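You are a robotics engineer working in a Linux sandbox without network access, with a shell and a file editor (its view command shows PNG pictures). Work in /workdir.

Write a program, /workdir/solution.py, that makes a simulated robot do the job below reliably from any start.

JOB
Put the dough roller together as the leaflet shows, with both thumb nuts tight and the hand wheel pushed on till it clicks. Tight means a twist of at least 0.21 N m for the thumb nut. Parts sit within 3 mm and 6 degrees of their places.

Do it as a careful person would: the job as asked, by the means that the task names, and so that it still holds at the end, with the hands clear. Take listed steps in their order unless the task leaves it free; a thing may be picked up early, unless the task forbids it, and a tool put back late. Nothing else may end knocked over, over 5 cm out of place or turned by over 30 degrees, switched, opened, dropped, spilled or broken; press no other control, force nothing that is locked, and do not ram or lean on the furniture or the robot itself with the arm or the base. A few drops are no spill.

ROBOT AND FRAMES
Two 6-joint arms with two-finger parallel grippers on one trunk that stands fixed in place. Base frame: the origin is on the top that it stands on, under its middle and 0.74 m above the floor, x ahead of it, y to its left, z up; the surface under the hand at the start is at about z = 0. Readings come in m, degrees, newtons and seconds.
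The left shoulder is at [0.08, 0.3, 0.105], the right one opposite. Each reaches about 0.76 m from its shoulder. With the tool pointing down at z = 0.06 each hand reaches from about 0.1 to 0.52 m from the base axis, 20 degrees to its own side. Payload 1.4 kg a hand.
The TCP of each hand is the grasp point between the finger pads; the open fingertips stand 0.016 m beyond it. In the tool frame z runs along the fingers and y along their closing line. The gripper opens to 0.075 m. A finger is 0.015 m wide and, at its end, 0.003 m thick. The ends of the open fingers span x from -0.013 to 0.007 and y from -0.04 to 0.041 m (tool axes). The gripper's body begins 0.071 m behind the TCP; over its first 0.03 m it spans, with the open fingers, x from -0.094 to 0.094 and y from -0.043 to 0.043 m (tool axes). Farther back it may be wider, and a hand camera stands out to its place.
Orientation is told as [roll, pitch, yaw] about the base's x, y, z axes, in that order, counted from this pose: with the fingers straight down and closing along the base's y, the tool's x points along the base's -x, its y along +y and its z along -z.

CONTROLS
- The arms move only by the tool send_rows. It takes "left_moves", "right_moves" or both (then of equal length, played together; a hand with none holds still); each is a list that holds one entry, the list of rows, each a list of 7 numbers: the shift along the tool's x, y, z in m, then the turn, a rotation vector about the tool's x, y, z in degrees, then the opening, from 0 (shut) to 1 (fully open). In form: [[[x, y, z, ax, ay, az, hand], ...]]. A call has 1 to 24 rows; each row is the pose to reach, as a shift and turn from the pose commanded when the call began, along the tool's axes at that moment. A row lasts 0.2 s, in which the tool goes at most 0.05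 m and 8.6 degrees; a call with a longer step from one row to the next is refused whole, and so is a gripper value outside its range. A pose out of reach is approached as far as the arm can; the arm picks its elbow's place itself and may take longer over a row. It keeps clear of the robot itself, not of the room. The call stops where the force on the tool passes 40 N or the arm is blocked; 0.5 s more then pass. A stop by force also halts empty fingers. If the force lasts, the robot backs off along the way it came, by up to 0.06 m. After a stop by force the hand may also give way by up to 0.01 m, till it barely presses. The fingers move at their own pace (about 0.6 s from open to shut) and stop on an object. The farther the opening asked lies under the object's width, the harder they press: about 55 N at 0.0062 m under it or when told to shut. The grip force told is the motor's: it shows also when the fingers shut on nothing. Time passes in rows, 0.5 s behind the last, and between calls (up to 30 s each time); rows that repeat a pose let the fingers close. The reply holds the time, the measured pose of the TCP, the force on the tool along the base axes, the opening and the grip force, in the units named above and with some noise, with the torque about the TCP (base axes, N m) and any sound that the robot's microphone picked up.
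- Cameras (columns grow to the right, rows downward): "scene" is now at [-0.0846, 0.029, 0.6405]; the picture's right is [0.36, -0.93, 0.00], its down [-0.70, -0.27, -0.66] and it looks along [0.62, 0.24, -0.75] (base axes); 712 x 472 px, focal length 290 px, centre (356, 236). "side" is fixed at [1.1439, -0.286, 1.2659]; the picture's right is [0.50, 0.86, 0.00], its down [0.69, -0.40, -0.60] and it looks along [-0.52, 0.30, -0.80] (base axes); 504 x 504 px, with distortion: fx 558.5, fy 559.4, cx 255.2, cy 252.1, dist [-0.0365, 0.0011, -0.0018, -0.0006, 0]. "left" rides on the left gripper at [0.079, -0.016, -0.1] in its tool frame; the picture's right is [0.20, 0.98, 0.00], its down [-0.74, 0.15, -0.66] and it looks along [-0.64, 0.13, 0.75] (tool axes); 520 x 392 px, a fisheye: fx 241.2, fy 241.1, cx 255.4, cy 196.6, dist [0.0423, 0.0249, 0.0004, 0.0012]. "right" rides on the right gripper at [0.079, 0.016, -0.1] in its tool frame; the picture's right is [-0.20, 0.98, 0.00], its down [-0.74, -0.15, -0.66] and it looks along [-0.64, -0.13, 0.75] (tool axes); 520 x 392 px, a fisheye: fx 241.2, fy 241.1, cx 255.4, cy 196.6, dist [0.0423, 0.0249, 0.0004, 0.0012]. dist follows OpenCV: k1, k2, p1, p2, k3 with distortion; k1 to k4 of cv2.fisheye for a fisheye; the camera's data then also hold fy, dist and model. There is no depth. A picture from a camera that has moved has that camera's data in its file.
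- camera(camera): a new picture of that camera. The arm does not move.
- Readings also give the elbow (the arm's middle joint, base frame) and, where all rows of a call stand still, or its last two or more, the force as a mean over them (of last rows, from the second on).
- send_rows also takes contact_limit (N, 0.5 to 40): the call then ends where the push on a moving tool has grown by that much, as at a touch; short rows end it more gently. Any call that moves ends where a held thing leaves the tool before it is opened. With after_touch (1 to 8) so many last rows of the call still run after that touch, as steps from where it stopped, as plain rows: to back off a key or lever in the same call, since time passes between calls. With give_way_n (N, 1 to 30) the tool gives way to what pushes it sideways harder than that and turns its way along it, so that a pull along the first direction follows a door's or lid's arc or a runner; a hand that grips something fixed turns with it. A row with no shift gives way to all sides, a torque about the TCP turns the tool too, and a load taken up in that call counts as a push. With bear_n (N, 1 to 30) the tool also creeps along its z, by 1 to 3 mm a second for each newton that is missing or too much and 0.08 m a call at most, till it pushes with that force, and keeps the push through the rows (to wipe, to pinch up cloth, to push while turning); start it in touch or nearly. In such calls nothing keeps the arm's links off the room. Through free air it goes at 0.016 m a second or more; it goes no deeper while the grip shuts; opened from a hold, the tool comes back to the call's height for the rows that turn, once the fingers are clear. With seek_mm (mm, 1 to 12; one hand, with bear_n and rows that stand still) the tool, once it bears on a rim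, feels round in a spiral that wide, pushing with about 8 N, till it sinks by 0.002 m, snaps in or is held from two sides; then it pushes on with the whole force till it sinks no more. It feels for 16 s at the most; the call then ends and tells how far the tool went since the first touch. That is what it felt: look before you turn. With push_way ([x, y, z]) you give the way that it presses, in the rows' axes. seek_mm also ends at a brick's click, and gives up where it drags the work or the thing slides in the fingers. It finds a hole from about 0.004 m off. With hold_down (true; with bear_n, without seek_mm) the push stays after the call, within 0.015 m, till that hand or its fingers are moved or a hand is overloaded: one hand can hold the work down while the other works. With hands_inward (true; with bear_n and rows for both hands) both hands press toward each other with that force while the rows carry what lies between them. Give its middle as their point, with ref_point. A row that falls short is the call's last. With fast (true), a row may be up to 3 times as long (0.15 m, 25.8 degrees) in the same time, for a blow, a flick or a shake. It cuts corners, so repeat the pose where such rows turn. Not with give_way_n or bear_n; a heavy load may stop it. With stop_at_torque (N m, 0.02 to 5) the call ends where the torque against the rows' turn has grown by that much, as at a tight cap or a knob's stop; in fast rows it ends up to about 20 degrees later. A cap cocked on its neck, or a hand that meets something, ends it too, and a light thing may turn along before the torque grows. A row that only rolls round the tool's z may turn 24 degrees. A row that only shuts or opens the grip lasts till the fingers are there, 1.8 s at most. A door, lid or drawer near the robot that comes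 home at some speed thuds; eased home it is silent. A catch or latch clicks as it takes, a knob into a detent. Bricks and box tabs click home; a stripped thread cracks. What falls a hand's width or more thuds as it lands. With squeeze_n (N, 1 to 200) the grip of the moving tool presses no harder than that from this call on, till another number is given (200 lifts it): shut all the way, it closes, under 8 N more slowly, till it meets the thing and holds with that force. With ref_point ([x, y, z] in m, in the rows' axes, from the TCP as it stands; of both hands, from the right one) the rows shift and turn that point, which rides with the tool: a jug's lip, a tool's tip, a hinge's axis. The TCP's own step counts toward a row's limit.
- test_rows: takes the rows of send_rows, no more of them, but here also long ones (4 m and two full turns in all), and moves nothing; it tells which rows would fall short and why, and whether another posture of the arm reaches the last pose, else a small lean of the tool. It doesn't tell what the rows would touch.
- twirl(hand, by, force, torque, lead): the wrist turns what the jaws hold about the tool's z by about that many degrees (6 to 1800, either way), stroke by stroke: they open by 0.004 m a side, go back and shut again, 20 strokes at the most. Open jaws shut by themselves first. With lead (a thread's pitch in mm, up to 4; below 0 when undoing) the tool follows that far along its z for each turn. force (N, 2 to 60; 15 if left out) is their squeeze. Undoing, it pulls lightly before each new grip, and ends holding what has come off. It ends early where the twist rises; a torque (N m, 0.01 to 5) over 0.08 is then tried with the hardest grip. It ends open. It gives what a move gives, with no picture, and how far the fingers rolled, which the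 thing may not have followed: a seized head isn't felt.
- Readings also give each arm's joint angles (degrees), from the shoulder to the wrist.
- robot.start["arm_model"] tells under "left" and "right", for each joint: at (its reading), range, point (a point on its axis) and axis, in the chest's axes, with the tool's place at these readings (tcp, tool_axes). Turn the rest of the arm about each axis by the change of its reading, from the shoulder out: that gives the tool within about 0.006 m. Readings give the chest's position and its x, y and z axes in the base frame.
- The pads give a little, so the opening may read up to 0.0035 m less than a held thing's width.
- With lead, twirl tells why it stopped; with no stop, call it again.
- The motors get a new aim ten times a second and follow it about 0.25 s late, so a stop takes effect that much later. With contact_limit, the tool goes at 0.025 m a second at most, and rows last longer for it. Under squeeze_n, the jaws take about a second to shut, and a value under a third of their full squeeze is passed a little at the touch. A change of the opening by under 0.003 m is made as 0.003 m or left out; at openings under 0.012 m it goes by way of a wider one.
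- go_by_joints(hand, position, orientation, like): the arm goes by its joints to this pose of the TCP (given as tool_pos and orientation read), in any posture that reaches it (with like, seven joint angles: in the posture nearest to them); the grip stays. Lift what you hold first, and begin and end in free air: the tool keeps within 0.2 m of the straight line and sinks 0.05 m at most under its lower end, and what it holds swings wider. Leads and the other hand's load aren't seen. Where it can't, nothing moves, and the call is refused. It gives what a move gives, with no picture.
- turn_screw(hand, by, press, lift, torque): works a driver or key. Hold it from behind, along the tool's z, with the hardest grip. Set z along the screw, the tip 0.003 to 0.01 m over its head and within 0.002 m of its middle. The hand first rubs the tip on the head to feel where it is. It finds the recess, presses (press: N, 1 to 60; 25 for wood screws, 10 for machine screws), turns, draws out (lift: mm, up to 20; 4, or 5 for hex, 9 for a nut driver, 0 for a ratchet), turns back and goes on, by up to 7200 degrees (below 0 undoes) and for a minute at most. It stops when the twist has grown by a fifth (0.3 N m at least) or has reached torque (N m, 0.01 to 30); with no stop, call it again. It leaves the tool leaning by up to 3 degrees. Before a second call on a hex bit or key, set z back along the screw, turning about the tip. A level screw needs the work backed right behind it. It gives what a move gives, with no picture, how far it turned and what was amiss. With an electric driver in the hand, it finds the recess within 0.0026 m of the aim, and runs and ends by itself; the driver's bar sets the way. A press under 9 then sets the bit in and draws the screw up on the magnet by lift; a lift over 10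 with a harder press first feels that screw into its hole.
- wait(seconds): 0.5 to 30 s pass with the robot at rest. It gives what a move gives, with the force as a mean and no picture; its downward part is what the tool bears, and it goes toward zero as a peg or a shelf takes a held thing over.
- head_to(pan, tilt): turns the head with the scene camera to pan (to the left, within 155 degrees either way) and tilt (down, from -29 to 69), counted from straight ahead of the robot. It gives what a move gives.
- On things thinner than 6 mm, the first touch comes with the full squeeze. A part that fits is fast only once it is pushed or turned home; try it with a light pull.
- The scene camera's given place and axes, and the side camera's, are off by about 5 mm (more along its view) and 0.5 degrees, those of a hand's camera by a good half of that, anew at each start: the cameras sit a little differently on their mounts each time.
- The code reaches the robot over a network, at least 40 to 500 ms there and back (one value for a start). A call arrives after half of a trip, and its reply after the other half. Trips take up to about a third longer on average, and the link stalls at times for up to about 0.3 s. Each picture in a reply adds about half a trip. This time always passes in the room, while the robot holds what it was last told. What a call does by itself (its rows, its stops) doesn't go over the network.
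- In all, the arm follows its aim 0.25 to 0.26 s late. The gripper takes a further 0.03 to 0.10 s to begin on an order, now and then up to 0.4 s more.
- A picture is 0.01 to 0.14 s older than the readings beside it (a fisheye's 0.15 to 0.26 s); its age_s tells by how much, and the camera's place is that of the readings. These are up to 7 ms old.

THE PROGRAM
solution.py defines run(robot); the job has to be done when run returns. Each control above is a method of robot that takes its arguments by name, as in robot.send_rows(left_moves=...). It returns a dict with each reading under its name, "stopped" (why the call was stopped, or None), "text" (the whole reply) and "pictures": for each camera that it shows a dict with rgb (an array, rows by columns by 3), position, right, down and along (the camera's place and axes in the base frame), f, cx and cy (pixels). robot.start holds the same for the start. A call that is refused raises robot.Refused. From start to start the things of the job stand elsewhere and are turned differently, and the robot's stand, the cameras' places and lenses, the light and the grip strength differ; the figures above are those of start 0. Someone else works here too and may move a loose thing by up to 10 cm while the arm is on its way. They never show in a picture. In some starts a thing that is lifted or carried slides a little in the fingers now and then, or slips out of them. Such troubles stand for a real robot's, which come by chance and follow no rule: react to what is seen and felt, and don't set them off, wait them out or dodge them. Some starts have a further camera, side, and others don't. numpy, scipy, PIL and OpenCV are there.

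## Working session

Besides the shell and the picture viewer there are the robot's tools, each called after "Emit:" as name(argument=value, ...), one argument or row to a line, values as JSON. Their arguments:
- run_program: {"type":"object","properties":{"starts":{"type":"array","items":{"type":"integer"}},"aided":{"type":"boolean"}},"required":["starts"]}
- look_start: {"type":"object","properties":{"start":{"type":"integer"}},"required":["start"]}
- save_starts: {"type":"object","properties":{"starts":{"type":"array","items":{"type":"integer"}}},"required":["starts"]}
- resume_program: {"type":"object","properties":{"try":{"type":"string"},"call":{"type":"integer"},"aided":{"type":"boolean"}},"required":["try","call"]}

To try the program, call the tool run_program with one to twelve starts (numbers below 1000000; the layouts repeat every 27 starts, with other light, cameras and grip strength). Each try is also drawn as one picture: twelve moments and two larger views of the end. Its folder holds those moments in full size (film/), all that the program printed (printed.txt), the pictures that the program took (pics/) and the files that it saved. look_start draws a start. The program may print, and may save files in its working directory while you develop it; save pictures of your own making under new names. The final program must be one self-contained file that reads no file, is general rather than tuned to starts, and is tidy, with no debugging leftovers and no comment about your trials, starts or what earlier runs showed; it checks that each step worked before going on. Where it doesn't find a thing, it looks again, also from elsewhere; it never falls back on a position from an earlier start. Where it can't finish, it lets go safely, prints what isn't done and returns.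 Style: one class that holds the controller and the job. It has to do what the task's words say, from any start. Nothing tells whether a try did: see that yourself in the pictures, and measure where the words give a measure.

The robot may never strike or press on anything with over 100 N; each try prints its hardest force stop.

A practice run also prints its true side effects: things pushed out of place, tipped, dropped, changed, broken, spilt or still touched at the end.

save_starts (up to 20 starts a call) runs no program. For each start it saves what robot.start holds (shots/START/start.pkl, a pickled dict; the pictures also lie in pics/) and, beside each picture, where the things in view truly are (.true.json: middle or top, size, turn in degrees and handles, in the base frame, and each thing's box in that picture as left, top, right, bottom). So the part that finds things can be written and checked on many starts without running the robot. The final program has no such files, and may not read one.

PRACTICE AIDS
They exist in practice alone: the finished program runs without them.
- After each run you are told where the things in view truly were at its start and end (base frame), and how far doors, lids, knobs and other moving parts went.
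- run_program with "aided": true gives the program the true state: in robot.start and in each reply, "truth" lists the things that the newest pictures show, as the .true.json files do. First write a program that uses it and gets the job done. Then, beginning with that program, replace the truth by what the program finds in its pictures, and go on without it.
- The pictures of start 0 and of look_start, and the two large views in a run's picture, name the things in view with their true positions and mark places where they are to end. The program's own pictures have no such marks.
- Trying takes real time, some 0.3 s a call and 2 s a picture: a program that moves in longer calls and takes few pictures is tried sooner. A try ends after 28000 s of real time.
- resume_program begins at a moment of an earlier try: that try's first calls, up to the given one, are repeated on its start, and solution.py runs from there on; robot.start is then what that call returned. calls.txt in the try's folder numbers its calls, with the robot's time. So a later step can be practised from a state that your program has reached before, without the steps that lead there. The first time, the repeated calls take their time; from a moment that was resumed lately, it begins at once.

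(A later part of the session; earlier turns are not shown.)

```bash
cd /workdir && cat src/g_job.py
```

```text
    # ------------------------------------------------------------ finding the parts

    def open_table(self, P, nearest=0.07):
        """Which places may hold a further loose part."""
        free = room_for(P[:, None] * [1, 1, 0] + 0.004 * Z, 0.0, self.obstacles()) > 0
        reach = np.min([norm((P - arm_base(arm.side))[:, :2], axis=1) for arm in self.arms], 0)
        for shape, T in self.fixtures:
            if shape is SHAPES["leaflet"]:
                free &= (apply(inv(T), P)[:, 0] < 0) | (np.abs(apply(inv(T), P)[:, 1]) > 0.212)
        return free & (reach > nearest) & (reach < 0.8)

    def free_places(self):
        return self.places[self.open_table(self.places, 0.18)]

    def forget(self, thing):
        self.things = [t for t in self.things if t is not thing]

    def lose(self, thing):
        """Forgets a part that may have fallen over."""
        self.forget(thing)
        self.upset.add(family_of(thing.kind))

    def missing(self, family):
        return sum(len(seats) for kind, seats in STEPS if kind in family) - sum(t.kind in family for t in self.things + self.fitted)

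    def identify(self, view, kind, T):
        """Whether this kind or its look-alike stands at a pose, and which way round. The kind is None if the view doesn't tell."""
        family, across = family_of(kind), np.linspace(-1, 1, 21)[:, None, None]
        if len(family) == 1 or abs(T[2, 2]) < 0.7:
            return kind, T
        if family == ROLLERS:
            gear = 0.021 * (np.sin(across) * X + np.cos(across) * Z) + 0.1385 * Y
            ends = [read(view, T @ turn, gear) for turn in HALF_TURN]
            dark = [end.tints[BLACK] - end.colour[:, 0].mean() / 200 if end.seen else -0.3 for end in ends]
            if abs(dark[0] - dark[1]) < 0.15:
                return None, T
            T = T @ HALF_TURN[np.argmax(dark)]
            line = read(view, T, 0.013 * across * X + np.outer([-0.144, -0.148, -0.152], Y))
        else:
            T = T if T[2, 2] > 0 else T @ FLIPS[kind]
            line = read(view, T, 0.0095 * across * X + np.outer([-0.004, 0, 0.004], Y) + 0.02 * Z)
        colour, close = line.colour / (line.colour[:, 0].mean() + 25), norm((T - view.pose)[:3, 3]) < 0.25 and family != ROLLERS
        striped = norm(np.ptp(colour, axis=0)) > 0.25 and norm(np.diff(colour, 2, axis=0), axis=1).max() > 0.08 * close
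        wanted = [kind for kind in family if kind in ROLLERS and self.missing([kind]) > 0]
        return family[1 - striped] if line.seen else wanted[0] if len(wanted) == 1 else None, T

    def beside_frame(self, view):
        view = Record(**vars(view) | {"free": view.free.copy()})
        for solid in SHAPES["frame"].solids[1:]:
            hide(view, apply(inv(view.pose) @ self.frame, solid.mid + solid.half * CORNERS), 1)
        return view

    def sightings(self, view, family, centre, radius):
        """Where a view shows parts of a family: pose, quality, and whether the part has fallen over or onto something."""
        standing = spot(self.beside_frame(view), family[0], centre, radius, len(family) * 2 + 2, self.open_table)
        found = [(f.pose, f.quality, False) for f in standing if f.quality > 0.65 and f.colour > 0.5]
        if family in self.upset:
            fallen = spot_fallen(view, family[0], centre, radius, self.obstacles(), (self.built, self.frame))
            found += [(f.pose, f.quality - 0.05, True) for f in fallen if f.quality > 0.7 and f.colour > 0.42]
            found.sort(key=lambda sighting: -sighting[1])
        return found

    def survey(self, view, centre=np.array([0.3, 0.1, 0]), radius=0.7):
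        """Adds the loose parts that this view shows and that aren't known yet."""
        for family in FAMILIES:
            if self.missing(family) <= 0:
                continue
            shape = SHAPES[family[0]]
            for T, quality, fallen in self.sightings(view, family, centre, radius):
                sight, middle = (view.pose - T)[:3, 3], apply(T, shape.centre)
                close = norm(sight) < 0.24 and unit(sight)[2] > 0.7
                others = [(SHAPES[t.kind], t.pose) for t in self.things + self.fitted if t.kind in family] if fallen else self.obstacles()
                taken = room_for(middle + (0.35 if fallen else 1) * (apply(T, shape.P[::10]) - middle), 0.0, others) < 0.002
                known = any(kind in family and norm(place - middle) < 0.025 for kind, place in self.mistaken)
                if self.missing(family) > 0 and not taken and (close or view.fisheye and quality > 0.77 or not known):
                    kind, T = self.identify(view if fallen else self.beside_frame(view), family[0], T)
                    if kind:
                        T = T if fallen else planar(*T[:2, 3], yaw_of(T)) @ RESTS[kind]
                        self.things.append(Record(kind=kind, pose=T, fallen=fallen, home=None, sure=close or not fallen and kind not in BLOCKS))

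    def find_leaflet(self, view):
        if all(shape is not SHAPES["leaflet"] for shape, _ in self.fixtures):
            for found in spot(view, "leaflet", apply(self.frame, [0.15, 0.15, 0]), 0.15, 4):
                T = inv(self.frame) @ found.pose
                if found.quality > 0.63 and abs(yaw_of(T)) < 0.25 and T[0, 3] > 0.1:
                    self.fixtures.append((SHAPES["leaflet"], found.pose))
                    return

    def find_tins(self, view):
        for T in spot_tins(view, np.arange(0.15, 0.85, 0.008), np.arange(-0.75, -0.1, 0.008)):
            if all(shape is not SHAPES["tin"] or norm((T - known)[:3, 3]) > 0.05 for shape, known in self.fixtures):
                self.fixtures.append((SHAPES["tin"], T))

    def search(self, kinds):
        """Looks about, with the head and then with the hands, till all loose parts of these kinds are known."""
        left, right = self.arms
        for pan, heading in ((-35, 145), (15, 145), (35, -80)):
            if self.missing(kinds) > 0:
                self.travel(right, rad([-130, 20, 62, 80, 0, 0]))
                self.travel(left, rad([heading, 45, 25, 80, 0, 0]))
                view = self.scene_view(self.look_round(pan, 55))
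                self.find_leaflet(view)
                self.find_tins(view)
                self.survey(view)
        for arm, heading in ((left, -40), (right, 20), (left, 45), (right, 65), (left, -85), (left, 0), (left, 85), (right, -10)):
            if self.missing(kinds) > 0:
                self.travel(arm, self.parked(arm, heading * arm.side))
                self.survey(self.look(arm))

    def overviews(self, arm, P, floor, random):
        """Random postures that keep the hand above a height, and how well each shows each of these points."""
        q = rad(random.uniform([-35, -30, 30, 20, -45, -110], [35, 50, 130, 84, 45, 110], (1200, 6)))
        q[:, 0] = np.clip(q[:, 0] + np.arctan2(*(P.mean(0) - arm_base(arm.side))[1::-1]), -2, 2)
        q = q[self.room(arm, q, FULL_OPENING, floor=-1) > MARGIN]
        q = q[self.tool(arm, q)[:, 2, 3] > floor]
        tools = self.tool(arm, q)
        far = norm((tools @ arm.mount)[:, None, :3, 3] - P, axis=-1)
        return q, ramp(np.transpose([self.outlook(arm, tools, point, None) for point in P]), 0, 0.8) * ramp(far, 0.6, 0.2)

    def hunt(self, thing):
        """Looks from above for a part that is no longer where it was, each time at what has been seen least."""
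        random, centre = np.random.default_rng(len(self.mistaken)), thing.pose[:3, 3] * [1, 1, 0]
        P = centre + random.normal(size=(50, 3)) * np.outer(np.linspace(0.01, 0.1, 50), X + Y)
        P, unseen = P + np.outer(relief(P, self.obstacles()) + 0.012, Z), np.ones(len(P))
        floor = 0.225 if norm(centre - self.frame[:3, 3]) < 0.25 else 0.11
        views = [(arm, q, seen) for arm in self.arms for q, seen in zip(*self.overviews(arm, P, floor, random))]
        for _ in range(5):
            if views and self.missing(family_of(thing.kind)) > 0:
                arm, q, seen = max(views, key=lambda view: view[2] @ unseen)
                views = [view for view in views if view[0] is not arm or norm(view[1] - q) > 0.6]
                unseen, arm.opening = unseen * (1 - 0.9 * seen), FULL_OPENING
                self.travel(arm, q)
                view = self.look(arm)
                self.sight_frame(arm, view)
                self.survey(view, centre, 0.25)

    def confirm(self, arm, thing):
        """Finds a loose part anew with a hand's camera; it may have been moved, or mistaken."""
        view, shape, level = self.look(arm), SHAPES[thing.kind], np.kron(np.eye(2), thing.pose[:3, :3].T)
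        tilt = 0.04 / shape.extent.max()
        doubt = level @ variance(7, 7, 1, tilt, tilt, 5) @ level.T + thing.fallen * leeway(shape)
        if thing.fallen:
            self.sight_frame(arm, view)
        seen = self.sight(arm, view, shape, thing.pose, doubt, 0.65 if thing.kind in BLOCKS else 0.58)
        self.forget(thing)
        if seen is None:
            self.mistaken.append((thing.kind, apply(thing.pose, shape.centre)))
            return False
        thing.pose = seen
        if not thing.sure:
            kind, T = self.identify(view, thing.kind, seen)
            if kind:
                thing.kind, thing.pose, thing.sure = kind, T, True
        self.things.append(thing)
        return True

    # ------------------------------------------------------------ planning

    def ease(self, arm, tools):
        """How well each tool pose suits the arm: 0 at best, less where it has failed, -inf if it can't be reached."""
        q = self.posture(arm, tools)
        slack = np.minimum(q - LOW, HIGH - q).min(-1)
        return np.where(slack > rad(2), -1.5 * ramp(slack, rad(11), rad(2)) ** 2 - 3 * likeness(tools, arm.failed), -np.inf)

    def merit(self, arm, tools, width, thing, grace=0.0):
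        """The same, with the room round the hand."""
        merit = self.ease(arm, tools)
        able = np.isfinite(merit)
        if able.any():
            room = self.room(arm, self.posture(arm, tools[able]), np.broadcast_to(width, able.shape)[able], thing) + grace
            merit[able] += np.where(room > -TOUCH, -2 * ramp(room, 0.01, TOUCH) ** 2 - 3 * ramp(room, TOUCH, -TOUCH), -np.inf)
        return merit

    def taking(self, arm, thing, how, T, skews=((0, 0),)):
        """For each grasp of a part that stands at T: its merit, the tool's pose in the part's frame, and the opening."""
        tips, shape, up, ways = shift(apply(how.grasps, TIP[None])[:, 0]), SHAPES[thing.kind], T[2, :3], []
        for skew, tilt in skews:
            tools = tips @ pose(rot(rad(skew) * up) @ rot(rad(tilt) * np.cross(up, how.grasps[:, :3, 1]))) @ inv(tips) @ how.grasps
            gape = np.minimum(how.width + 0.016 + 0.0004 * abs(skew), FULL_OPENING)
            merit = sum(self.merit(arm, shift(rise * Z) @ T @ tools, gape, thing) for rise in (0, HOVER)) / 2
            ways.append((merit - np.hypot(skew, 1.5 * tilt) / 15, tools, gape))
        merit, tools, gapes = map(np.array, zip(*ways))
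        best, hand = (merit.argmax(0), np.arange(len(tips))), hand_balls(arm.side, how.width + 0.016)
        clash = room_for(apply(how.grasps, hand[..., :3]), hand[..., 3], [(shape, np.eye(4))]) < 0.004
        blind = ramp(self.outlook(arm, shift(HOVER * Z) @ T @ tools[best], apply(T, tips[0, :3, 3]), thing), 0.6, -1)
        return Record(merit=np.where(clash, -np.inf, merit.max(0) - 1.5 * blind), tools=tools[best], gapes=gapes[best])

    def release(self, arm, thing, seats, grasps, width):
        """How far short of its seat a part has to be let go with these grasps, and the merit of that."""
        how = HANDLING[thing.kind]
        falls = np.arange(0, how.fall + 1e-6, 0.003)
        merit = np.array([self.merit(arm, self.frame @ shift(fall * how.way) @ seats @ grasps, width + 0.004, thing) - 25 * fall
                          for fall in falls])
        return falls[merit.argmax(0)], merit.max(0)

    def giving(self, arm, thing, seat):
        """For each grasp, the best way round to put the part in, and its merit."""
        how = HANDLING[thing.kind]
        seats = seat @ how.turns
        above = self.frame @ shift((how.above - 0.01) * how.way) @ seats[:, None] @ how.grasps
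        merit = self.ease(arm, above) - how.turn_cost[:, None]
        turn, grasp = np.nonzero(merit >= np.maximum(np.sort(merit, 0)[-min(4, len(seats))], -99))
        merit[:] = -np.inf
        if len(turn):
            merit[turn, grasp] = (self.merit(arm, above[turn, grasp], how.width[grasp], thing) - how.turn_cost[turn]
                                  + self.release(arm, thing, seats[turn], how.grasps[grasp], how.width[grasp])[1])
        stretch = max(norm((apply(self.frame, seat[:3, 3]) - arm_base(arm.side))[:2]) - 0.49, 0)
        return seats[merit.argmax(0)], merit.max(0) - how.cost - stretch * (50 if thing.kind == "nut" else 15)

    def moving(self, thing, righting):
        """A plan to lay a part down at a roomy place: as it lies, or a quarter turn nearer to upright."""
        how, lies, gives = TIPPING.get(thing.kind, HANDLING[thing.kind]), lie_of(thing), []
        if righting:
            lies = LIES[thing.kind][1:5] if thing.pose[2, 2] < -0.5 else LIES[thing.kind][0]
        P = self.free_places()
        room = room_for(P[:, None], 0.0, self.obstacles(thing), 0.12)
        for arm in self.arms:
            place = P[np.argmax(room - 0.4 * np.abs(norm(P - arm_base(arm.side), axis=1) - 0.3))]
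            stops = (shift(place) @ HEADINGS[:, None] @ lies).reshape(-1, 4, 4)
            merit = self.merit(arm, stops[:, None] @ how.grasps, how.width + 0.016, thing)
            if righting:
                merit += merit[:, how.grasps[:, 2, 2] < -0.6].max(1, keepdims=True)
            gives.append((stops[merit.argmax(0)], merit.max(0) - how.cost / 4))
        return Record(**vars(self.plan(thing, how, gives)) | {"last": False})

    def reach(self, thing):
        """The merit of the best grasp of a part."""
        how = HANDLING[thing.kind] if lie_of(thing)[2, 2] > 0.5 else TIPPING[thing.kind]
        return max((self.taking(arm, thing, how, thing.pose, how.skews).merit - how.cost / 4).max() for arm in self.arms)

    def clearing(self, thing, reach):
        """A plan to move away a neighbour that makes a part hard to reach, if there is one."""
        for other in sorted(self.things, key=lambda t: norm((t.pose - thing.pose)[:3, 3]))[1:4]:
            self.forget(other)
            gain = self.reach(thing) - max(reach, -6)
            self.things.append(other)
            if gain > 1 and other.kind not in STANDS:
                plan = self.moving(other, False)
                if plan.merit > max(reach, -6):
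                    return plan

    def stops(self, thing, lies):
        """The poses in which a part can be laid on the table in one of these ways, and the room round each."""
        stops, P = (shift(self.free_places()[:, None]) @ lies).reshape(-1, 4, 4), SHAPES[thing.kind].P
        room = room_for(apply(stops, P[::len(P) // 40]), 0.0, self.obstacles(thing), 0.04)
        return stops[room > 0.025], room[room > 0.025]

    def plan(self, thing, how, gives):
        """The best way to take a part: straight to its goal, or first to a place on the table from where it can be."""
        takes = [self.taking(arm, thing, how, thing.pose) for arm in self.arms]
        if max((take.merit - how.cost / 4).max() for take in takes) < -1.5:
            takes = [self.taking(arm, thing, how, thing.pose, how.skews) for arm in self.arms]

        def choose(merits, bonus=0.0, stop=None):
            k, n = np.unravel_index(np.argmax(merits), np.shape(merits))
            return Record(merit=np.max(merits) + bonus, arm=self.arms[k], thing=thing, grasp=how.grasps[n], width=how.width[n],
                          tool=takes[k].tools[n], gape=takes[k].gapes[n], goal=gives[k][0][n] if stop is None else stop,
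                          last=stop is None, reach=max((take.merit - how.cost / 4).max() for take in takes))

        best = choose([take.merit + give for take, (_, give) in zip(takes, gives)])
        if best.merit > max(give.max() for _, give in gives) - 1.5 or thing.kind == "wheel":
            return best
        headings = HEADINGS[:8] if how is HANDLING[thing.kind] and thing.kind in PERIODS else HEADINGS
        stops, room = self.stops(thing, headings @ lie_of(thing))

        def rated(merits):
            return np.array([[self.ease(arm, stops @ how.grasps[n]) + merit[n] for n in np.argsort(-merit)[:12]]
                             for arm, merit in zip(self.arms, merits)]).max((0, 1))

        firsts, seconds = [take.merit - how.cost / 4 for take in takes], [give for _, give in gives]
        rough = rated(firsts) + rated(seconds) + 20 * room - norm(stops[:, :3, 3] - self.frame[:3, 3] + 0.15 * X, axis=1)
        for stop in stops[np.argsort(-rough)[:12 * np.isfinite(rough).any()]]:
            there = np.array([self.taking(arm, thing, how, stop).merit for arm in self.arms])
            plan = choose(there + firsts, (there + seconds).max() - 1.5, stop)
            best = plan if plan.merit > best.merit + 0.1 else best
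        return best

    def slides(self, thing):
        """A part can be pushed by a side, and the bridge swung by an end. Gives the part's path, tool poses and the opening."""
        for face, slant in product(range(0, 360, 90), (0, 25, -25)):
            inward, way = turned(Z, [face, face + slant])[:, :3, 0]
            ray = 0.008 * Z - np.outer(np.arange(0, 0.15, 0.001), inward)
            beside = ray[np.argmax(distance(SHAPES[thing.kind], apply(inv(lie_of(thing)), ray)) > 0.017)]
            yield shift(np.outer([0.02, 0.04, 0.065], way)), holds([1e3 * beside], range(0, 360, 30), (0, 20, 40), 0, (0, 20, -20))[0], NARROW
        for end, angle in product(HALF_TURN, (-10, 10)) if thing.kind == "bridge" else ():
            pivot = end @ shift(-CHEEK / 1e3 * Y)
            yield pivot @ turned(Z, angle * np.arange(1, 4)) @ inv(pivot), end @ BRIDGE_END, 0.04

    def shoves(self, thing):
        """Ways to slide a part to a better place: merit, arm, opening, and the tool's first and last pose in the part's frame."""
        lie = lie_of(thing)
        how, ground = HANDLING[thing.kind] if lie[2, 2] > 0.5 else TIPPING[thing.kind], thing.pose @ inv(lie)

        def worth(T):
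            reach = min(norm(T[:3, 3] - arm_base(arm.side)) for arm in self.arms)
            return max(-4, *(self.taking(arm, thing, how, T).merit.max() for arm in self.arms)) - 20 * abs(reach - 0.35)

        present = worth(thing.pose)
        for path, grasps, gape in self.slides(thing):
            places = ground @ path @ lie
            if room_for(apply(places, SHAPES[thing.kind].P[::10]) + 0.008 * thing.fallen * Z, 0.0, self.obstacles(thing)).min() < 0.004:
                continue
            gain, slant = worth(places[-1]), np.abs(unit(path[-1, :2, 3])).min()
            tools = ground @ np.array([shift(HOVER * Z), np.eye(4), path[-1]])[:, None] @ grasps
            for arm in self.arms if gain > present else ():
                merit = self.merit(arm, tools, gape, thing).min(0) + 2 * (tools[1, :, :3, 2] @ -Z)
                yield merit.max() + gain - slant, arm, gape, *inv(thing.pose) @ tools[1:, merit.argmax()]
```

```bash
cd /workdir && cat src/h_work.py
```

```text
    # ------------------------------------------------------------ taking a part and putting it down

    def approach(self, arm, thing, tool):
        """Looks at a loose part once more from close by, and brings the tool to this pose in the part's frame."""
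        if not self.travel(arm, self.posture(arm, shift(HOVER * Z) @ thing.pose @ tool)) or not self.confirm(arm, thing):
            return False
        target = thing.pose @ tool
        if not np.isfinite(self.merit(arm, target[None], arm.opening, thing, 0.002)[0]):
            return False
        for height, slack in ((0.02, 8), (0, 2)):
            if self.glide(arm, shift(height * Z) @ target):
                self.trim(arm, shift(height * Z) @ target, TIP, variance(2.5, 2.5, slack, 1.5, 1.5, 2), 2)
        if norm(apply(self.tool(arm), TIP) - apply(target, TIP)) < 0.007:
            return True
        self.rise(arm, HOVER)
        return False

    def pick(self, plan):
        """Takes a part. False if the hand didn't get to it."""
        arm, thing = plan.arm, plan.thing
        arm.opening = plan.gape
        arm.failed.append(thing.pose @ plan.tool)
        if not self.approach(arm, thing, plan.tool):
            return False
        self.set_fingers(arm, 0)
        if abs(arm.width - plan.width) > GRIP_PLAY:
            self.set_fingers(arm, max(arm.width + 0.008, plan.gape))
            self.rise(arm, HOVER)
            self.lose(thing)
            return False
        if not thing.fallen:
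            if thing.kind in STANDS and thing.home is None:
                self.fixtures.append((SHAPES[STANDS[thing.kind]], thing.pose))
            thing.home = thing.pose
        thing.grip = inv(plan.grasp @ twist(gap(np.eye(4), inv(thing.pose @ plan.tool) @ self.tool(arm)) * [1, 0, 1, 0, 1, 0]))
        arm.held, thing.width = thing, plan.width
        self.rise(arm, HOVER)
        arm.failed.pop()
        return True

    def shove(self, thing, reach):
        """Slides a part that is hard to reach to a better place. False if that is harder still."""
        merit, arm, gape, start, end = max(self.shoves(thing), key=lambda way: way[0], default=[-np.inf] * 5)
        if merit <= reach - 1:
            return False
        arm.opening = gape
        arm.failed.append(thing.pose @ start)
        if self.approach(arm, thing, start):
            self.set_fingers(arm, NARROW)
            self.glide(arm, thing.pose @ end, 0.2, free=False)
            self.set_fingers(arm, gape)
            self.rise(arm, 0.06)
            self.forget(thing)
            thing.pose = thing.pose @ end @ inv(start)
        return True

    def let_go(self, arm, meant, way=Z):
        """Opens the fingers a little, turns the tool as it was meant to stand, and draws it off the part."""
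        thing, arm.held = arm.held, None
        thing.pose, thing.fallen = self.tool(arm) @ thing.grip, True
        self.relax(arm)
        self.set_fingers(arm, thing.width + 0.007)
        if norm(gap(self.tool(arm), meant)[3:]) > rad(3):
            self.glide(arm, pose(meant[:3, :3], apply(self.tool(arm), TIP) + 0.002 * way) @ shift(-TIP), free=False)
        self.rise(arm, 0.05, unit(way - meant[:3, 1] * (way @ meant[:3, 1])))

    def put_down(self, arm, place):
        """Sets the held part down at this place, or elsewhere on the table if there is none or it doesn't suit the arm."""
        thing, wanted = arm.held, [] if place is None else [place]
        places = np.array([*wanted, *self.stops(thing, HEADINGS @ lie_of(thing))[0]]).reshape(-1, 4, 4)
        merit = self.merit(arm, shift([[0 * Z], [0.04 * Z]]) @ places @ inv(thing.grip), thing.width + 0.007, thing, 0.005).min(0)
        merit[len(wanted):] -= 10 + 3 * norm((places[len(wanted):] - self.tool(arm))[:, :3, 3], axis=1)
        for place in places[np.argsort(-merit)[:min(3, np.isfinite(merit).sum())]]:
            if self.travel(arm, self.posture(arm, shift(0.03 * Z) @ place @ inv(thing.grip))):
                break
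            arm.failed.append(place @ inv(thing.grip))
        else:
            raise RuntimeError(f"the {thing.kind} couldn't be put down")
        self.sight_held(arm, self.look(arm))
        for height in (0.012, -0.008):
            self.glide(arm, shift(height * Z) @ place @ inv(thing.grip), 0.2, free=height > 0)
        self.let_go(arm, self.tool(arm))
        thing.pose, thing.fallen = shift((thing.pose - place)[:3, 3] * [1, 1, 0]) @ place, False

    # ------------------------------------------------------------ putting a part in

    def tool_at(self, arm, seat, height):
        """Where the tool is when its part is that far from a seat."""
        return self.frame @ shift(height * HANDLING[arm.held.kind].way) @ seat @ inv(arm.held.grip)

    def offset(self, kind, seat, T):
        """How far a part at T (in the frame) is from a seat along its way in, and beside that way, at its worse end."""
        how = HANDLING[kind]
        d = apply(T, how.ends) - apply(seat, how.ends)
        return (d @ how.way).max(), norm(np.cross(d, how.way), axis=1).max()

    def held_offset(self, arm, seat):
        return self.offset(arm.held.kind, seat, inv(self.frame) @ self.tool(arm) @ arm.held.grip)

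    def swung(self, arm, q, height):
        """A posture raised by the shoulder alone, which leaves all other joints where friction holds them."""
        return q + LIFT * height / (self.motion(arm, (self.tool(arm, q) @ arm.held.grip)[:3, 3], q)[2] @ LIFT)

    def locate(self, arm):
        """Finds the held part and the frame in one picture."""
        view = self.look(arm)
        self.sight_held(arm, view)
        self.sight_frame(arm, view)

    def line_up(self, arm, seat):
        """Brings the held part right before where it engages, by sight."""
        how = HANDLING[arm.held.kind]
        for _ in range(4):
            self.locate(arm)
            entry = self.posture(arm, self.tool_at(arm, seat, how.entry))
            if entry[2] < LOW[2] + 0.01 or np.abs(entry - np.clip(entry, LOW, HIGH)).max() > rad(1):
                return False
            hover = self.tool(arm, self.swung(arm, entry, 0.006)) if how.way[2] else self.tool_at(arm, seat, how.entry + 0.005)
            if self.held_offset(arm, seat)[0] > how.entry + 0.017:
                self.glide(arm, hover)
            elif not self.trim(arm, hover, arm.held.grip[:3, 3], how.tolerance):
                break
        return True

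    def wiggle(self, arm, seat, height):
        """Moves the held part round in a growing spiral, turning it to and fro, while it is pushed toward this height."""
        how, grip = HANDLING[arm.held.kind], arm.held.grip
        angle = np.linspace(0, 8 * np.pi, 41)[:, None]
        size = np.minimum(0.3 + angle / 28, (8 * np.pi - angle) / 3)
        round_about = 0.0065 * size * (np.cos(angle) * X + np.sin(angle) * np.cross(how.way, X))
        parts = shift(round_about + height * how.way) @ seat @ pose(rot(rad(1.5) * size * np.sin(0.62 * angle) * Z))
        self.follow(arm, self.posture(arm, self.frame @ parts @ inv(grip)), free=False)

    def work_in(self, arm, seat, depth):
        """Whether the held part has come this near to its seat. If it hasn't, it is wiggled."""
        how = HANDLING[arm.held.kind]
        for wiggled in (False, True):
            self.locate(arm)
            height, beside = self.held_offset(arm, seat)
            engaged = height < depth and beside < 2.5 * how.vague
            if wiggled or engaged:
                return engaged
            self.wiggle(arm, seat, min(height, how.entry) - 0.009)

    def let_down(self, arm, seat):
        """Moves the held part in with a light push. False if it doesn't go in."""
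        how = HANDLING[arm.held.kind]
        depth = how.entry - 0.014 - self.held_offset(arm, seat)[0]
        if how.way[2]:
            self.follow(arm, [self.swung(arm, arm.q, depth)], 0.15, free=False)
        else:
            self.glide(arm, shift(depth * self.frame[:3, :3] @ how.way) @ self.tool(arm), 0.15, free=False)
        if not self.work_in(arm, seat, how.entry - 0.0035):
            return False
        fall = how.loose + self.release(arm, arm.held, seat[None], inv(arm.held.grip)[None], arm.held.width)[0][0]
        if how.loose or self.held_offset(arm, seat)[0] < fall + 0.002:
            return True
        self.glide(arm, self.tool_at(arm, seat, fall if fall else -0.005), 0.2, free=False)
        return self.work_in(arm, seat, 1.3 * fall + 0.005) or self.held_offset(arm, seat)[0] < how.entry - 0.015

    def put_in(self, arm, seat):
        """Puts the held part into its seat, or else back where it came from. True if it was let go in the seat."""
        how = HANDLING[arm.held.kind]
        if self.travel(arm, self.posture(arm, self.tool_at(arm, seat, how.above))):
            for across, along in ((0, 0), (-1, 0), (1, 0), (0, 1), (0, -1)):
                if not self.line_up(arm, shift(how.vague * (across * X + along * np.cross(how.way, X))) @ seat):
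                    break
                if self.let_down(arm, seat):
                    self.let_go(arm, self.tool_at(arm, seat, 0), Z if how.way[2] else -self.tool(arm)[:3, 2])
                    self.set_fingers(arm, FULL_OPENING)
                    return True
                self.glide(arm, self.tool_at(arm, seat, how.entry + 0.008))
            self.rise(arm, 0.03, self.frame[:3, :3] @ how.way)
        arm.failed.append(self.tool_at(arm, seat, how.above - 0.01))
        self.put_down(arm, arm.held.home)
        return False

    def inspect(self, arm, thing, seat, heights, enough=0.5):
        """Seeks a part at about these heights over its seat. Gives its pose in the frame, or None."""
        view = self.look(arm)
        self.sight_frame(arm, view)
        shape, way, others = SEATED[thing.kind], HANDLING[thing.kind].way, self.screens(arm, view, thing.pose)
        spread = variance(*(0.8 + 2.2 * np.abs(way @ seat[:3, :3])), 2, 2, 1)
        fits = [fit(view, shape, inv(view.pose) @ self.frame @ shift(h * way) @ seat, spread, others) for h in heights]
        found = max(fits, key=lambda f: f.quality + 0.1 * (f is fits[0]))
        enough = max(enough, showing_through(view, shape, found.pose, (self.built, self.frame)))
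        return inv(self.frame) @ view.pose @ found.pose if found.quality > enough and found.support > 15 else None

    def check(self, arm, thing, seat, enough):
        """Whether a part is seen well enough to rest where it should. If it sticks on its way there, it is pushed home."""
        how, T = HANDLING[thing.kind], None
        seat = planar(*seat[:2, 3], yaw_of(seat), seat[2, 3]) if how.way[2] else seat
        for count in range(4):
            T = self.inspect(self.look_at(thing) if count else arm, thing, seat, np.arange(how.loose, how.entry + 0.006, 0.006), enough)
            if T is None:
                continue
            thing.pose, (height, beside) = self.frame @ T, self.offset(thing.kind, seat, T)
            if height < how.loose + 0.004 and beside < 0.004:
                thing.pose = self.frame @ shift((T - seat)[:3, 3] * [1, 1, 0]) @ seat
                self.fitted.append(thing)
                self.forget(thing)
                return True
            if count in (1, 2) and beside < 0.004:
                shape, end = SHAPES[thing.kind], max(how.ends, key=lambda end: T[:3, :3] @ end @ how.way)
                face = 0.009 if thing.kind == "wheel" else (shape.centre + shape.extent)[2]
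                self.push(thing, apply(T, 0.55 * end) + face * how.way, [8, 14])
        if T is None:
            self.forget(thing)
        return False

    # ------------------------------------------------------------ the nuts and the wheel

    def stroke(self, arm, nut):
        """The longest clockwise run of grasps round a nut that the arm can follow."""
        best, score = [], -np.inf
        for lean in range(0, 51, 5):
            grasps = holds([NUT_RIM], np.arange(270, -270, -STROKE_STEP), [lean], 0)[0]
            tools = shift([[0 * Z], [0.012 * Z]]) @ nut.pose @ grasps
            fine = (self.ease(arm, tools) > -0.3).all(0)
            if fine.any():
                fine[fine] = (self.room(arm, self.posture(arm, tools[:, fine]), 0.046, nut) > TOUCH).all(0)
            for run in np.split(np.arange(len(fine)), np.flatnonzero(np.diff(fine)) + 1):
                run = run[max(len(run) - 25, 0) // 2:][:25]
                if fine[run[0]] and len(run) - lean / 8 > score:
                    best, score = grasps[run], len(run) - lean / 8
        return best

    def tighten(self, arm, path):
        """Turns a nut in small steps with the full grip, till it resists enough. Gives the twist that it took."""
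        self.set_fingers(arm, 0)
        twists = []
        for before, q in zip(path, path[1:]):
            self.play(arm, [self.rest(arm, q) + np.clip((q - before) / rad(0.05), -1, 1) * PLAY] * 2)
            twists.append(self.reply[arm.name + "_torque"][2] - WRIST_DRAG)
            if min(twists[-2:]) > TWIST or self.blocked:
                break
        return max(twists)

    def screw(self, nut, seat):
        """Runs a nut down stroke by stroke, with a light grip that slips once it is seated, and then tightens it."""
        self.begin_afresh()
        nut.pose = self.frame @ seat
        arm, grasps = max(((arm, self.stroke(arm, nut)) for arm in self.arms),
                          key=lambda way: len(way[1]) - 100 * norm((nut.pose[:3, 3] - arm_base(way[0].side))[:2]))
        if len(grasps) < 4:
            raise RuntimeError("there is no room to turn a nut")
        height, arm.opening = HANDLING["nut"].loose, 0.048
        self.travel(arm, self.posture(arm, nut.pose @ shift(0.04 * Z) @ grasps[0]))
        self.sight_frame(arm, self.look(arm))
        self.glide(arm, self.frame @ seat @ shift(height * Z) @ grasps[0])
        for count in range(20 + 600 // len(grasps)):
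            T = self.inspect(arm, nut, seat, height + np.array([0, -0.002, 0.002]))
            before, height = height, height - 0.0003 if T is None else (T - seat)[2, 3]
            stud = self.frame @ seat @ shift((height - 0.001) * Z)
            self.trim(arm, stud @ grasps[0], TIP, variance(2, 2, 2.5, 2, 2, 5), 1)
            if height < 0.002 and before - height < 1e-5 * len(grasps) or height < -0.002:
                tools = stud @ turned(Z, np.arange(0, -STROKE_STEP * min(len(grasps) - 1, 8), -1.5)) @ grasps[0]
                twist = self.tighten(arm, self.posture(arm, tools))
            else:
                self.set_fingers(arm, 0.029)
                self.follow(arm, self.posture(arm, stud @ grasps[::-2][::-1]), free=False, relax=False)
                twist = 0
            self.relax(arm)
            self.set_fingers(arm, 0.048)
            if twist > TWIST:
                self.rise(arm, 0.05)
                return
            path = self.posture(arm, stud @ grasps[::2])
            self.follow(arm, path[np.abs(path - arm.q).max(1).argmin()::-1])
        raise RuntimeError("a nut didn't get tight")

    def press(self, arm, force):
        """Pushes with the fingertips for a moment, by laying the aim beyond them."""
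        bend = self.bend(arm, arm.q, force, apply(self.tool(arm), TIP))
        self.play(arm, [self.rest(arm, arm.q) + bend + np.clip(bend, -0.7 * PLAY, 0.7 * PLAY)] * 4, 0.3)
        self.play(arm, [self.rest(arm, arm.q)] * 2, 0.5)

    def push(self, thing, point, forces):
        """Pushes a part along its way in, with the fingertips on either side of a point (in the frame), till it clicks."""
        way, slants = HANDLING[thing.kind].way, range(-40, 41, 10)
        R = rot(np.cross(Z, way) * np.pi / 2) @ Rotation.from_euler("XYZ", list(product(slants, slants, range(0, 360, 30))), True).as_matrix() @ DOWN
        tools = pose(R, point - R @ [0.001, 0, 0.016])
        merit = [np.minimum(self.merit(arm, self.frame @ shift(0.004 * way) @ tools, 0.022, None), self.merit(arm, self.frame @ shift(0.05 * way) @ tools, 0.022, None))
                 - 30 * (1 + R[:, :, 2] @ way) for arm in self.arms]
        if not np.isfinite(np.max(merit)):
            return
        k, n = np.unravel_index(np.argmax(merit), np.shape(merit))
        arm, (away, near, nearer, beyond) = self.arms[k], self.frame @ shift(np.outer([0.05, 0.03, 0.02, -0.005], way)) @ tools[n]
        arm.opening = 0.022
        arm.failed.append(beyond)
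        if self.travel(arm, self.posture(arm, away)):
            for tool in (near, nearer):
                self.sight_frame(arm, self.look(arm))
                self.glide(arm, tool)
                self.trim(arm, tool, TIP, variance(*(1.5 + 1.5 * np.abs(way)), 3, 3, 3))
            self.glide(arm, beyond, 0.15, free=False)
            for force in forces:
                if not self.snapped:
                    self.press(arm, -force * self.frame[:3, :3] @ way)
            self.rise(arm, 0.05, self.frame[:3, :3] @ way)

    def push_on(self, wheel, seat):
        """Pushes the wheel along its shaft till it clicks."""
        for _ in range(6):
            if not self.snapped:
                self.push(wheel, seat[:3, 3] - 0.009 * Y, range(8, 37, 4))
        if not self.snapped:
            raise RuntimeError("the wheel didn't click")

    # ------------------------------------------------------------ the job

    def find_frame(self, picture):
        view = self.scene_view(picture)
        for found in spot(view, "frame", np.array([0.38, 0.12]), 0.25, 2)[:1]:
            if found.quality > 0.65:
                self.frame = planar(*found.pose[:2, 3], wrap(yaw_of(found.pose), np.pi))
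                self.fixtures = [(SHAPES["frame"], self.frame), (SHAPES["mast"], np.eye(4))]

    def get_ready(self):
        """Finds the frame, learns where the hands' cameras sit, and seeks the parts."""
        pictures = self.robot.start["pictures"]
        self.find_frame(pictures["scene"])
        for pan in (0, 40, -30):
            if self.frame is None:
                self.find_frame(self.look_round(pan, 50))
        if self.frame is None:
            raise RuntimeError("the roller's frame wasn't found")
        for arm in self.arms:
            arm.mount = find_mount(view_of(pictures[arm.name]), arm.side, arm.width)
            self.sight_frame(arm, self.hand_view(arm, pictures[arm.name]))
            self.anchor(arm)
            self.follow(arm, self.route(arm, self.parked(arm, np.degrees(arm.q[0]) * arm.side)), pause=1)
        self.search([kind for kind, _ in STEPS])
        on_table = [T[:2, 3] for shape, T in self.obstacles() if shape is not SHAPES["tin"]] + [arm_base(side)[:2] for side in (1, -1)]
        self.places = PLACES[Delaunay(on_table).find_simplex(PLACES[:, :2]) >= 0]

    def on_frame(self, thing):
        return thing.fallen and (np.abs((inv(self.frame) @ thing.pose)[:2, 3]) < [0.14, 0.18]).all()

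    def loose(self, kind):
        """The loose parts that will do as this kind, each in that kind's frame; those that lie best come first."""
        things = [t for t in self.things if t.kind == kind or {t.kind, kind} == set(BUSHES)]
        for thing in things:
            if thing.kind != kind or kind in ("block", "plate") and thing.pose[2, 2] < -0.5:
                thing.kind, thing.pose = kind, thing.pose @ FLIPS[kind]
        ranks = [round(t.pose[2, 2] - 0.3) + 3 * self.on_frame(t) for t in things]
        return [thing for thing, rank in zip(things, ranks) if rank == max(ranks)]

    def candidates(self, kind):
        """The parts to choose from. They are sought if none is known, and looked at from close by if in doubt."""
        searches = 0
        for _ in range(20):
            things = self.loose(kind)
            upright = bool(things) and things[0].pose[2, 2] > 0.8
            doubtful = [t for t in (things if upright else self.things) if t.kind == kind and not t.sure]
            if doubtful:
                if not self.confirm(self.look_at(doubtful[0]), doubtful[0]):
                    self.hunt(doubtful[0])
            elif not upright and self.missing(family_of(kind)) > 0 and searches < 3:
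                self.search(family_of(kind))
                searches += 1
                if searches == 2:
                    self.upset.add(family_of(kind))
                    self.mistaken = []
            else:
                break
        if not self.loose(kind):
            raise RuntimeError(f"no {kind} was found")
        return self.loose(kind)

    def choose(self, kind, seat):
        """The best next move toward getting a part into a seat."""
        things = self.candidates(kind)
        if things[0].pose[2, 2] > 0.8 or kind not in BLOCKS:
            gives = [self.giving(arm, things[0], seat) for arm in self.arms]
            plans = [self.plan(thing, HANDLING[kind], gives) for thing in things]
        else:
            plans = [self.moving(thing, True) for thing in things]
        plan = max(plans, key=lambda plan: (plan.merit, plan.reach))
        return plan.reach < -2.5 and self.clearing(plan.thing, plan.reach) or plan

    def carry_out(self, plan):
        """True if the plan's part is in its seat afterwards."""
        arm, thing, up = plan.arm, plan.thing, plan.thing.pose[2, :3]
        hard = plan.reach < (-2.5 if thing.kind in ("plate", "bridge") else -4.5)
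        if hard and thing.kind not in STANDS and thing.pose[2, 3] < 0.05 and self.shove(thing, plan.reach):
            return False
        if not np.isfinite(plan.merit):
            raise RuntimeError(f"the {thing.kind} can't be reached")
        if not self.pick(plan):
            return False
        if plan.last:
            return self.put_in(arm, plan.goal) and self.check(arm, thing, plan.goal, 0.55)
        self.put_down(arm, plan.goal)
        thing.sure = thing.pose[2, :3] @ up > 0.9
        return False

    def begin_afresh(self):
        self.snapped = False
        for arm in self.arms:
            arm.failed, arm.looked = [], []

    def recover(self, lost, seat):
        """Seeks a part that was lost. Gives it if it has fallen into its seat."""
        place = self.frame @ seat
        self.hunt(lost)
        if self.missing(family_of(lost.kind)) > 0 and norm((lost.pose - place)[:2, 3]) < 0.05:
            lost.pose, lost.fallen = place, True
            self.things.append(lost)
        for thing in self.loose(lost.kind):
            if norm((thing.pose - place)[:2, 3]) < 0.006 and thing.pose[2, 2] > 0.95 and self.check(self.look_at(thing), thing, seat, 0.65):
                return thing

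    def fit_part(self, kind, seat):
        """Gets a part of this kind into a seat, trying anew after whatever goes amiss."""
        self.begin_afresh()
        for _ in range(20):
            plan, known = self.choose(kind, seat), len(self.things)
            try:
                if self.carry_out(plan):
                    return plan.thing
            except InterruptedError:
                self.rise(plan.arm, 0.02)
            thing = len(self.things) < known and self.recover(plan.thing, seat)
            if thing:
                return thing
        raise RuntimeError(f"the {kind} couldn't be put in")

    def withdraw(self):
        """Puts back what is still held, and takes the hands clear."""
        troubles = InterruptedError, RuntimeError, self.robot.Refused
        for arm in sorted(self.arms, key=lambda arm: not arm.held):
            with suppress(*troubles):
                if arm.held:
                    self.put_down(arm, arm.held.home)
            with suppress(*troubles):
                self.travel(arm, self.parked(arm))

    def work(self):
        undone = [(kind, seat) for kind, seats in STEPS for seat in seats]
        try:
            self.get_ready()
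            while undone:
                kind, seat = undone[0]
                thing = self.fit_part(kind, seat)
                if kind == "nut":
                    self.screw(thing, seat)
                elif kind == "wheel":
                    self.push_on(thing, seat)
                self.built = joined(self.built, SHAPES[kind], (inv(self.frame) @ thing.pose)[:3, 3])
                undone.pop(0)
        except (RuntimeError, self.robot.Refused) as trouble:
            print(f"Stopped: {trouble}. Not done: {', '.join(kind for kind, _ in undone)}.")
        if self.frame is not None:
            self.withdraw()


def run(robot):
    Assembler(robot).work()
```

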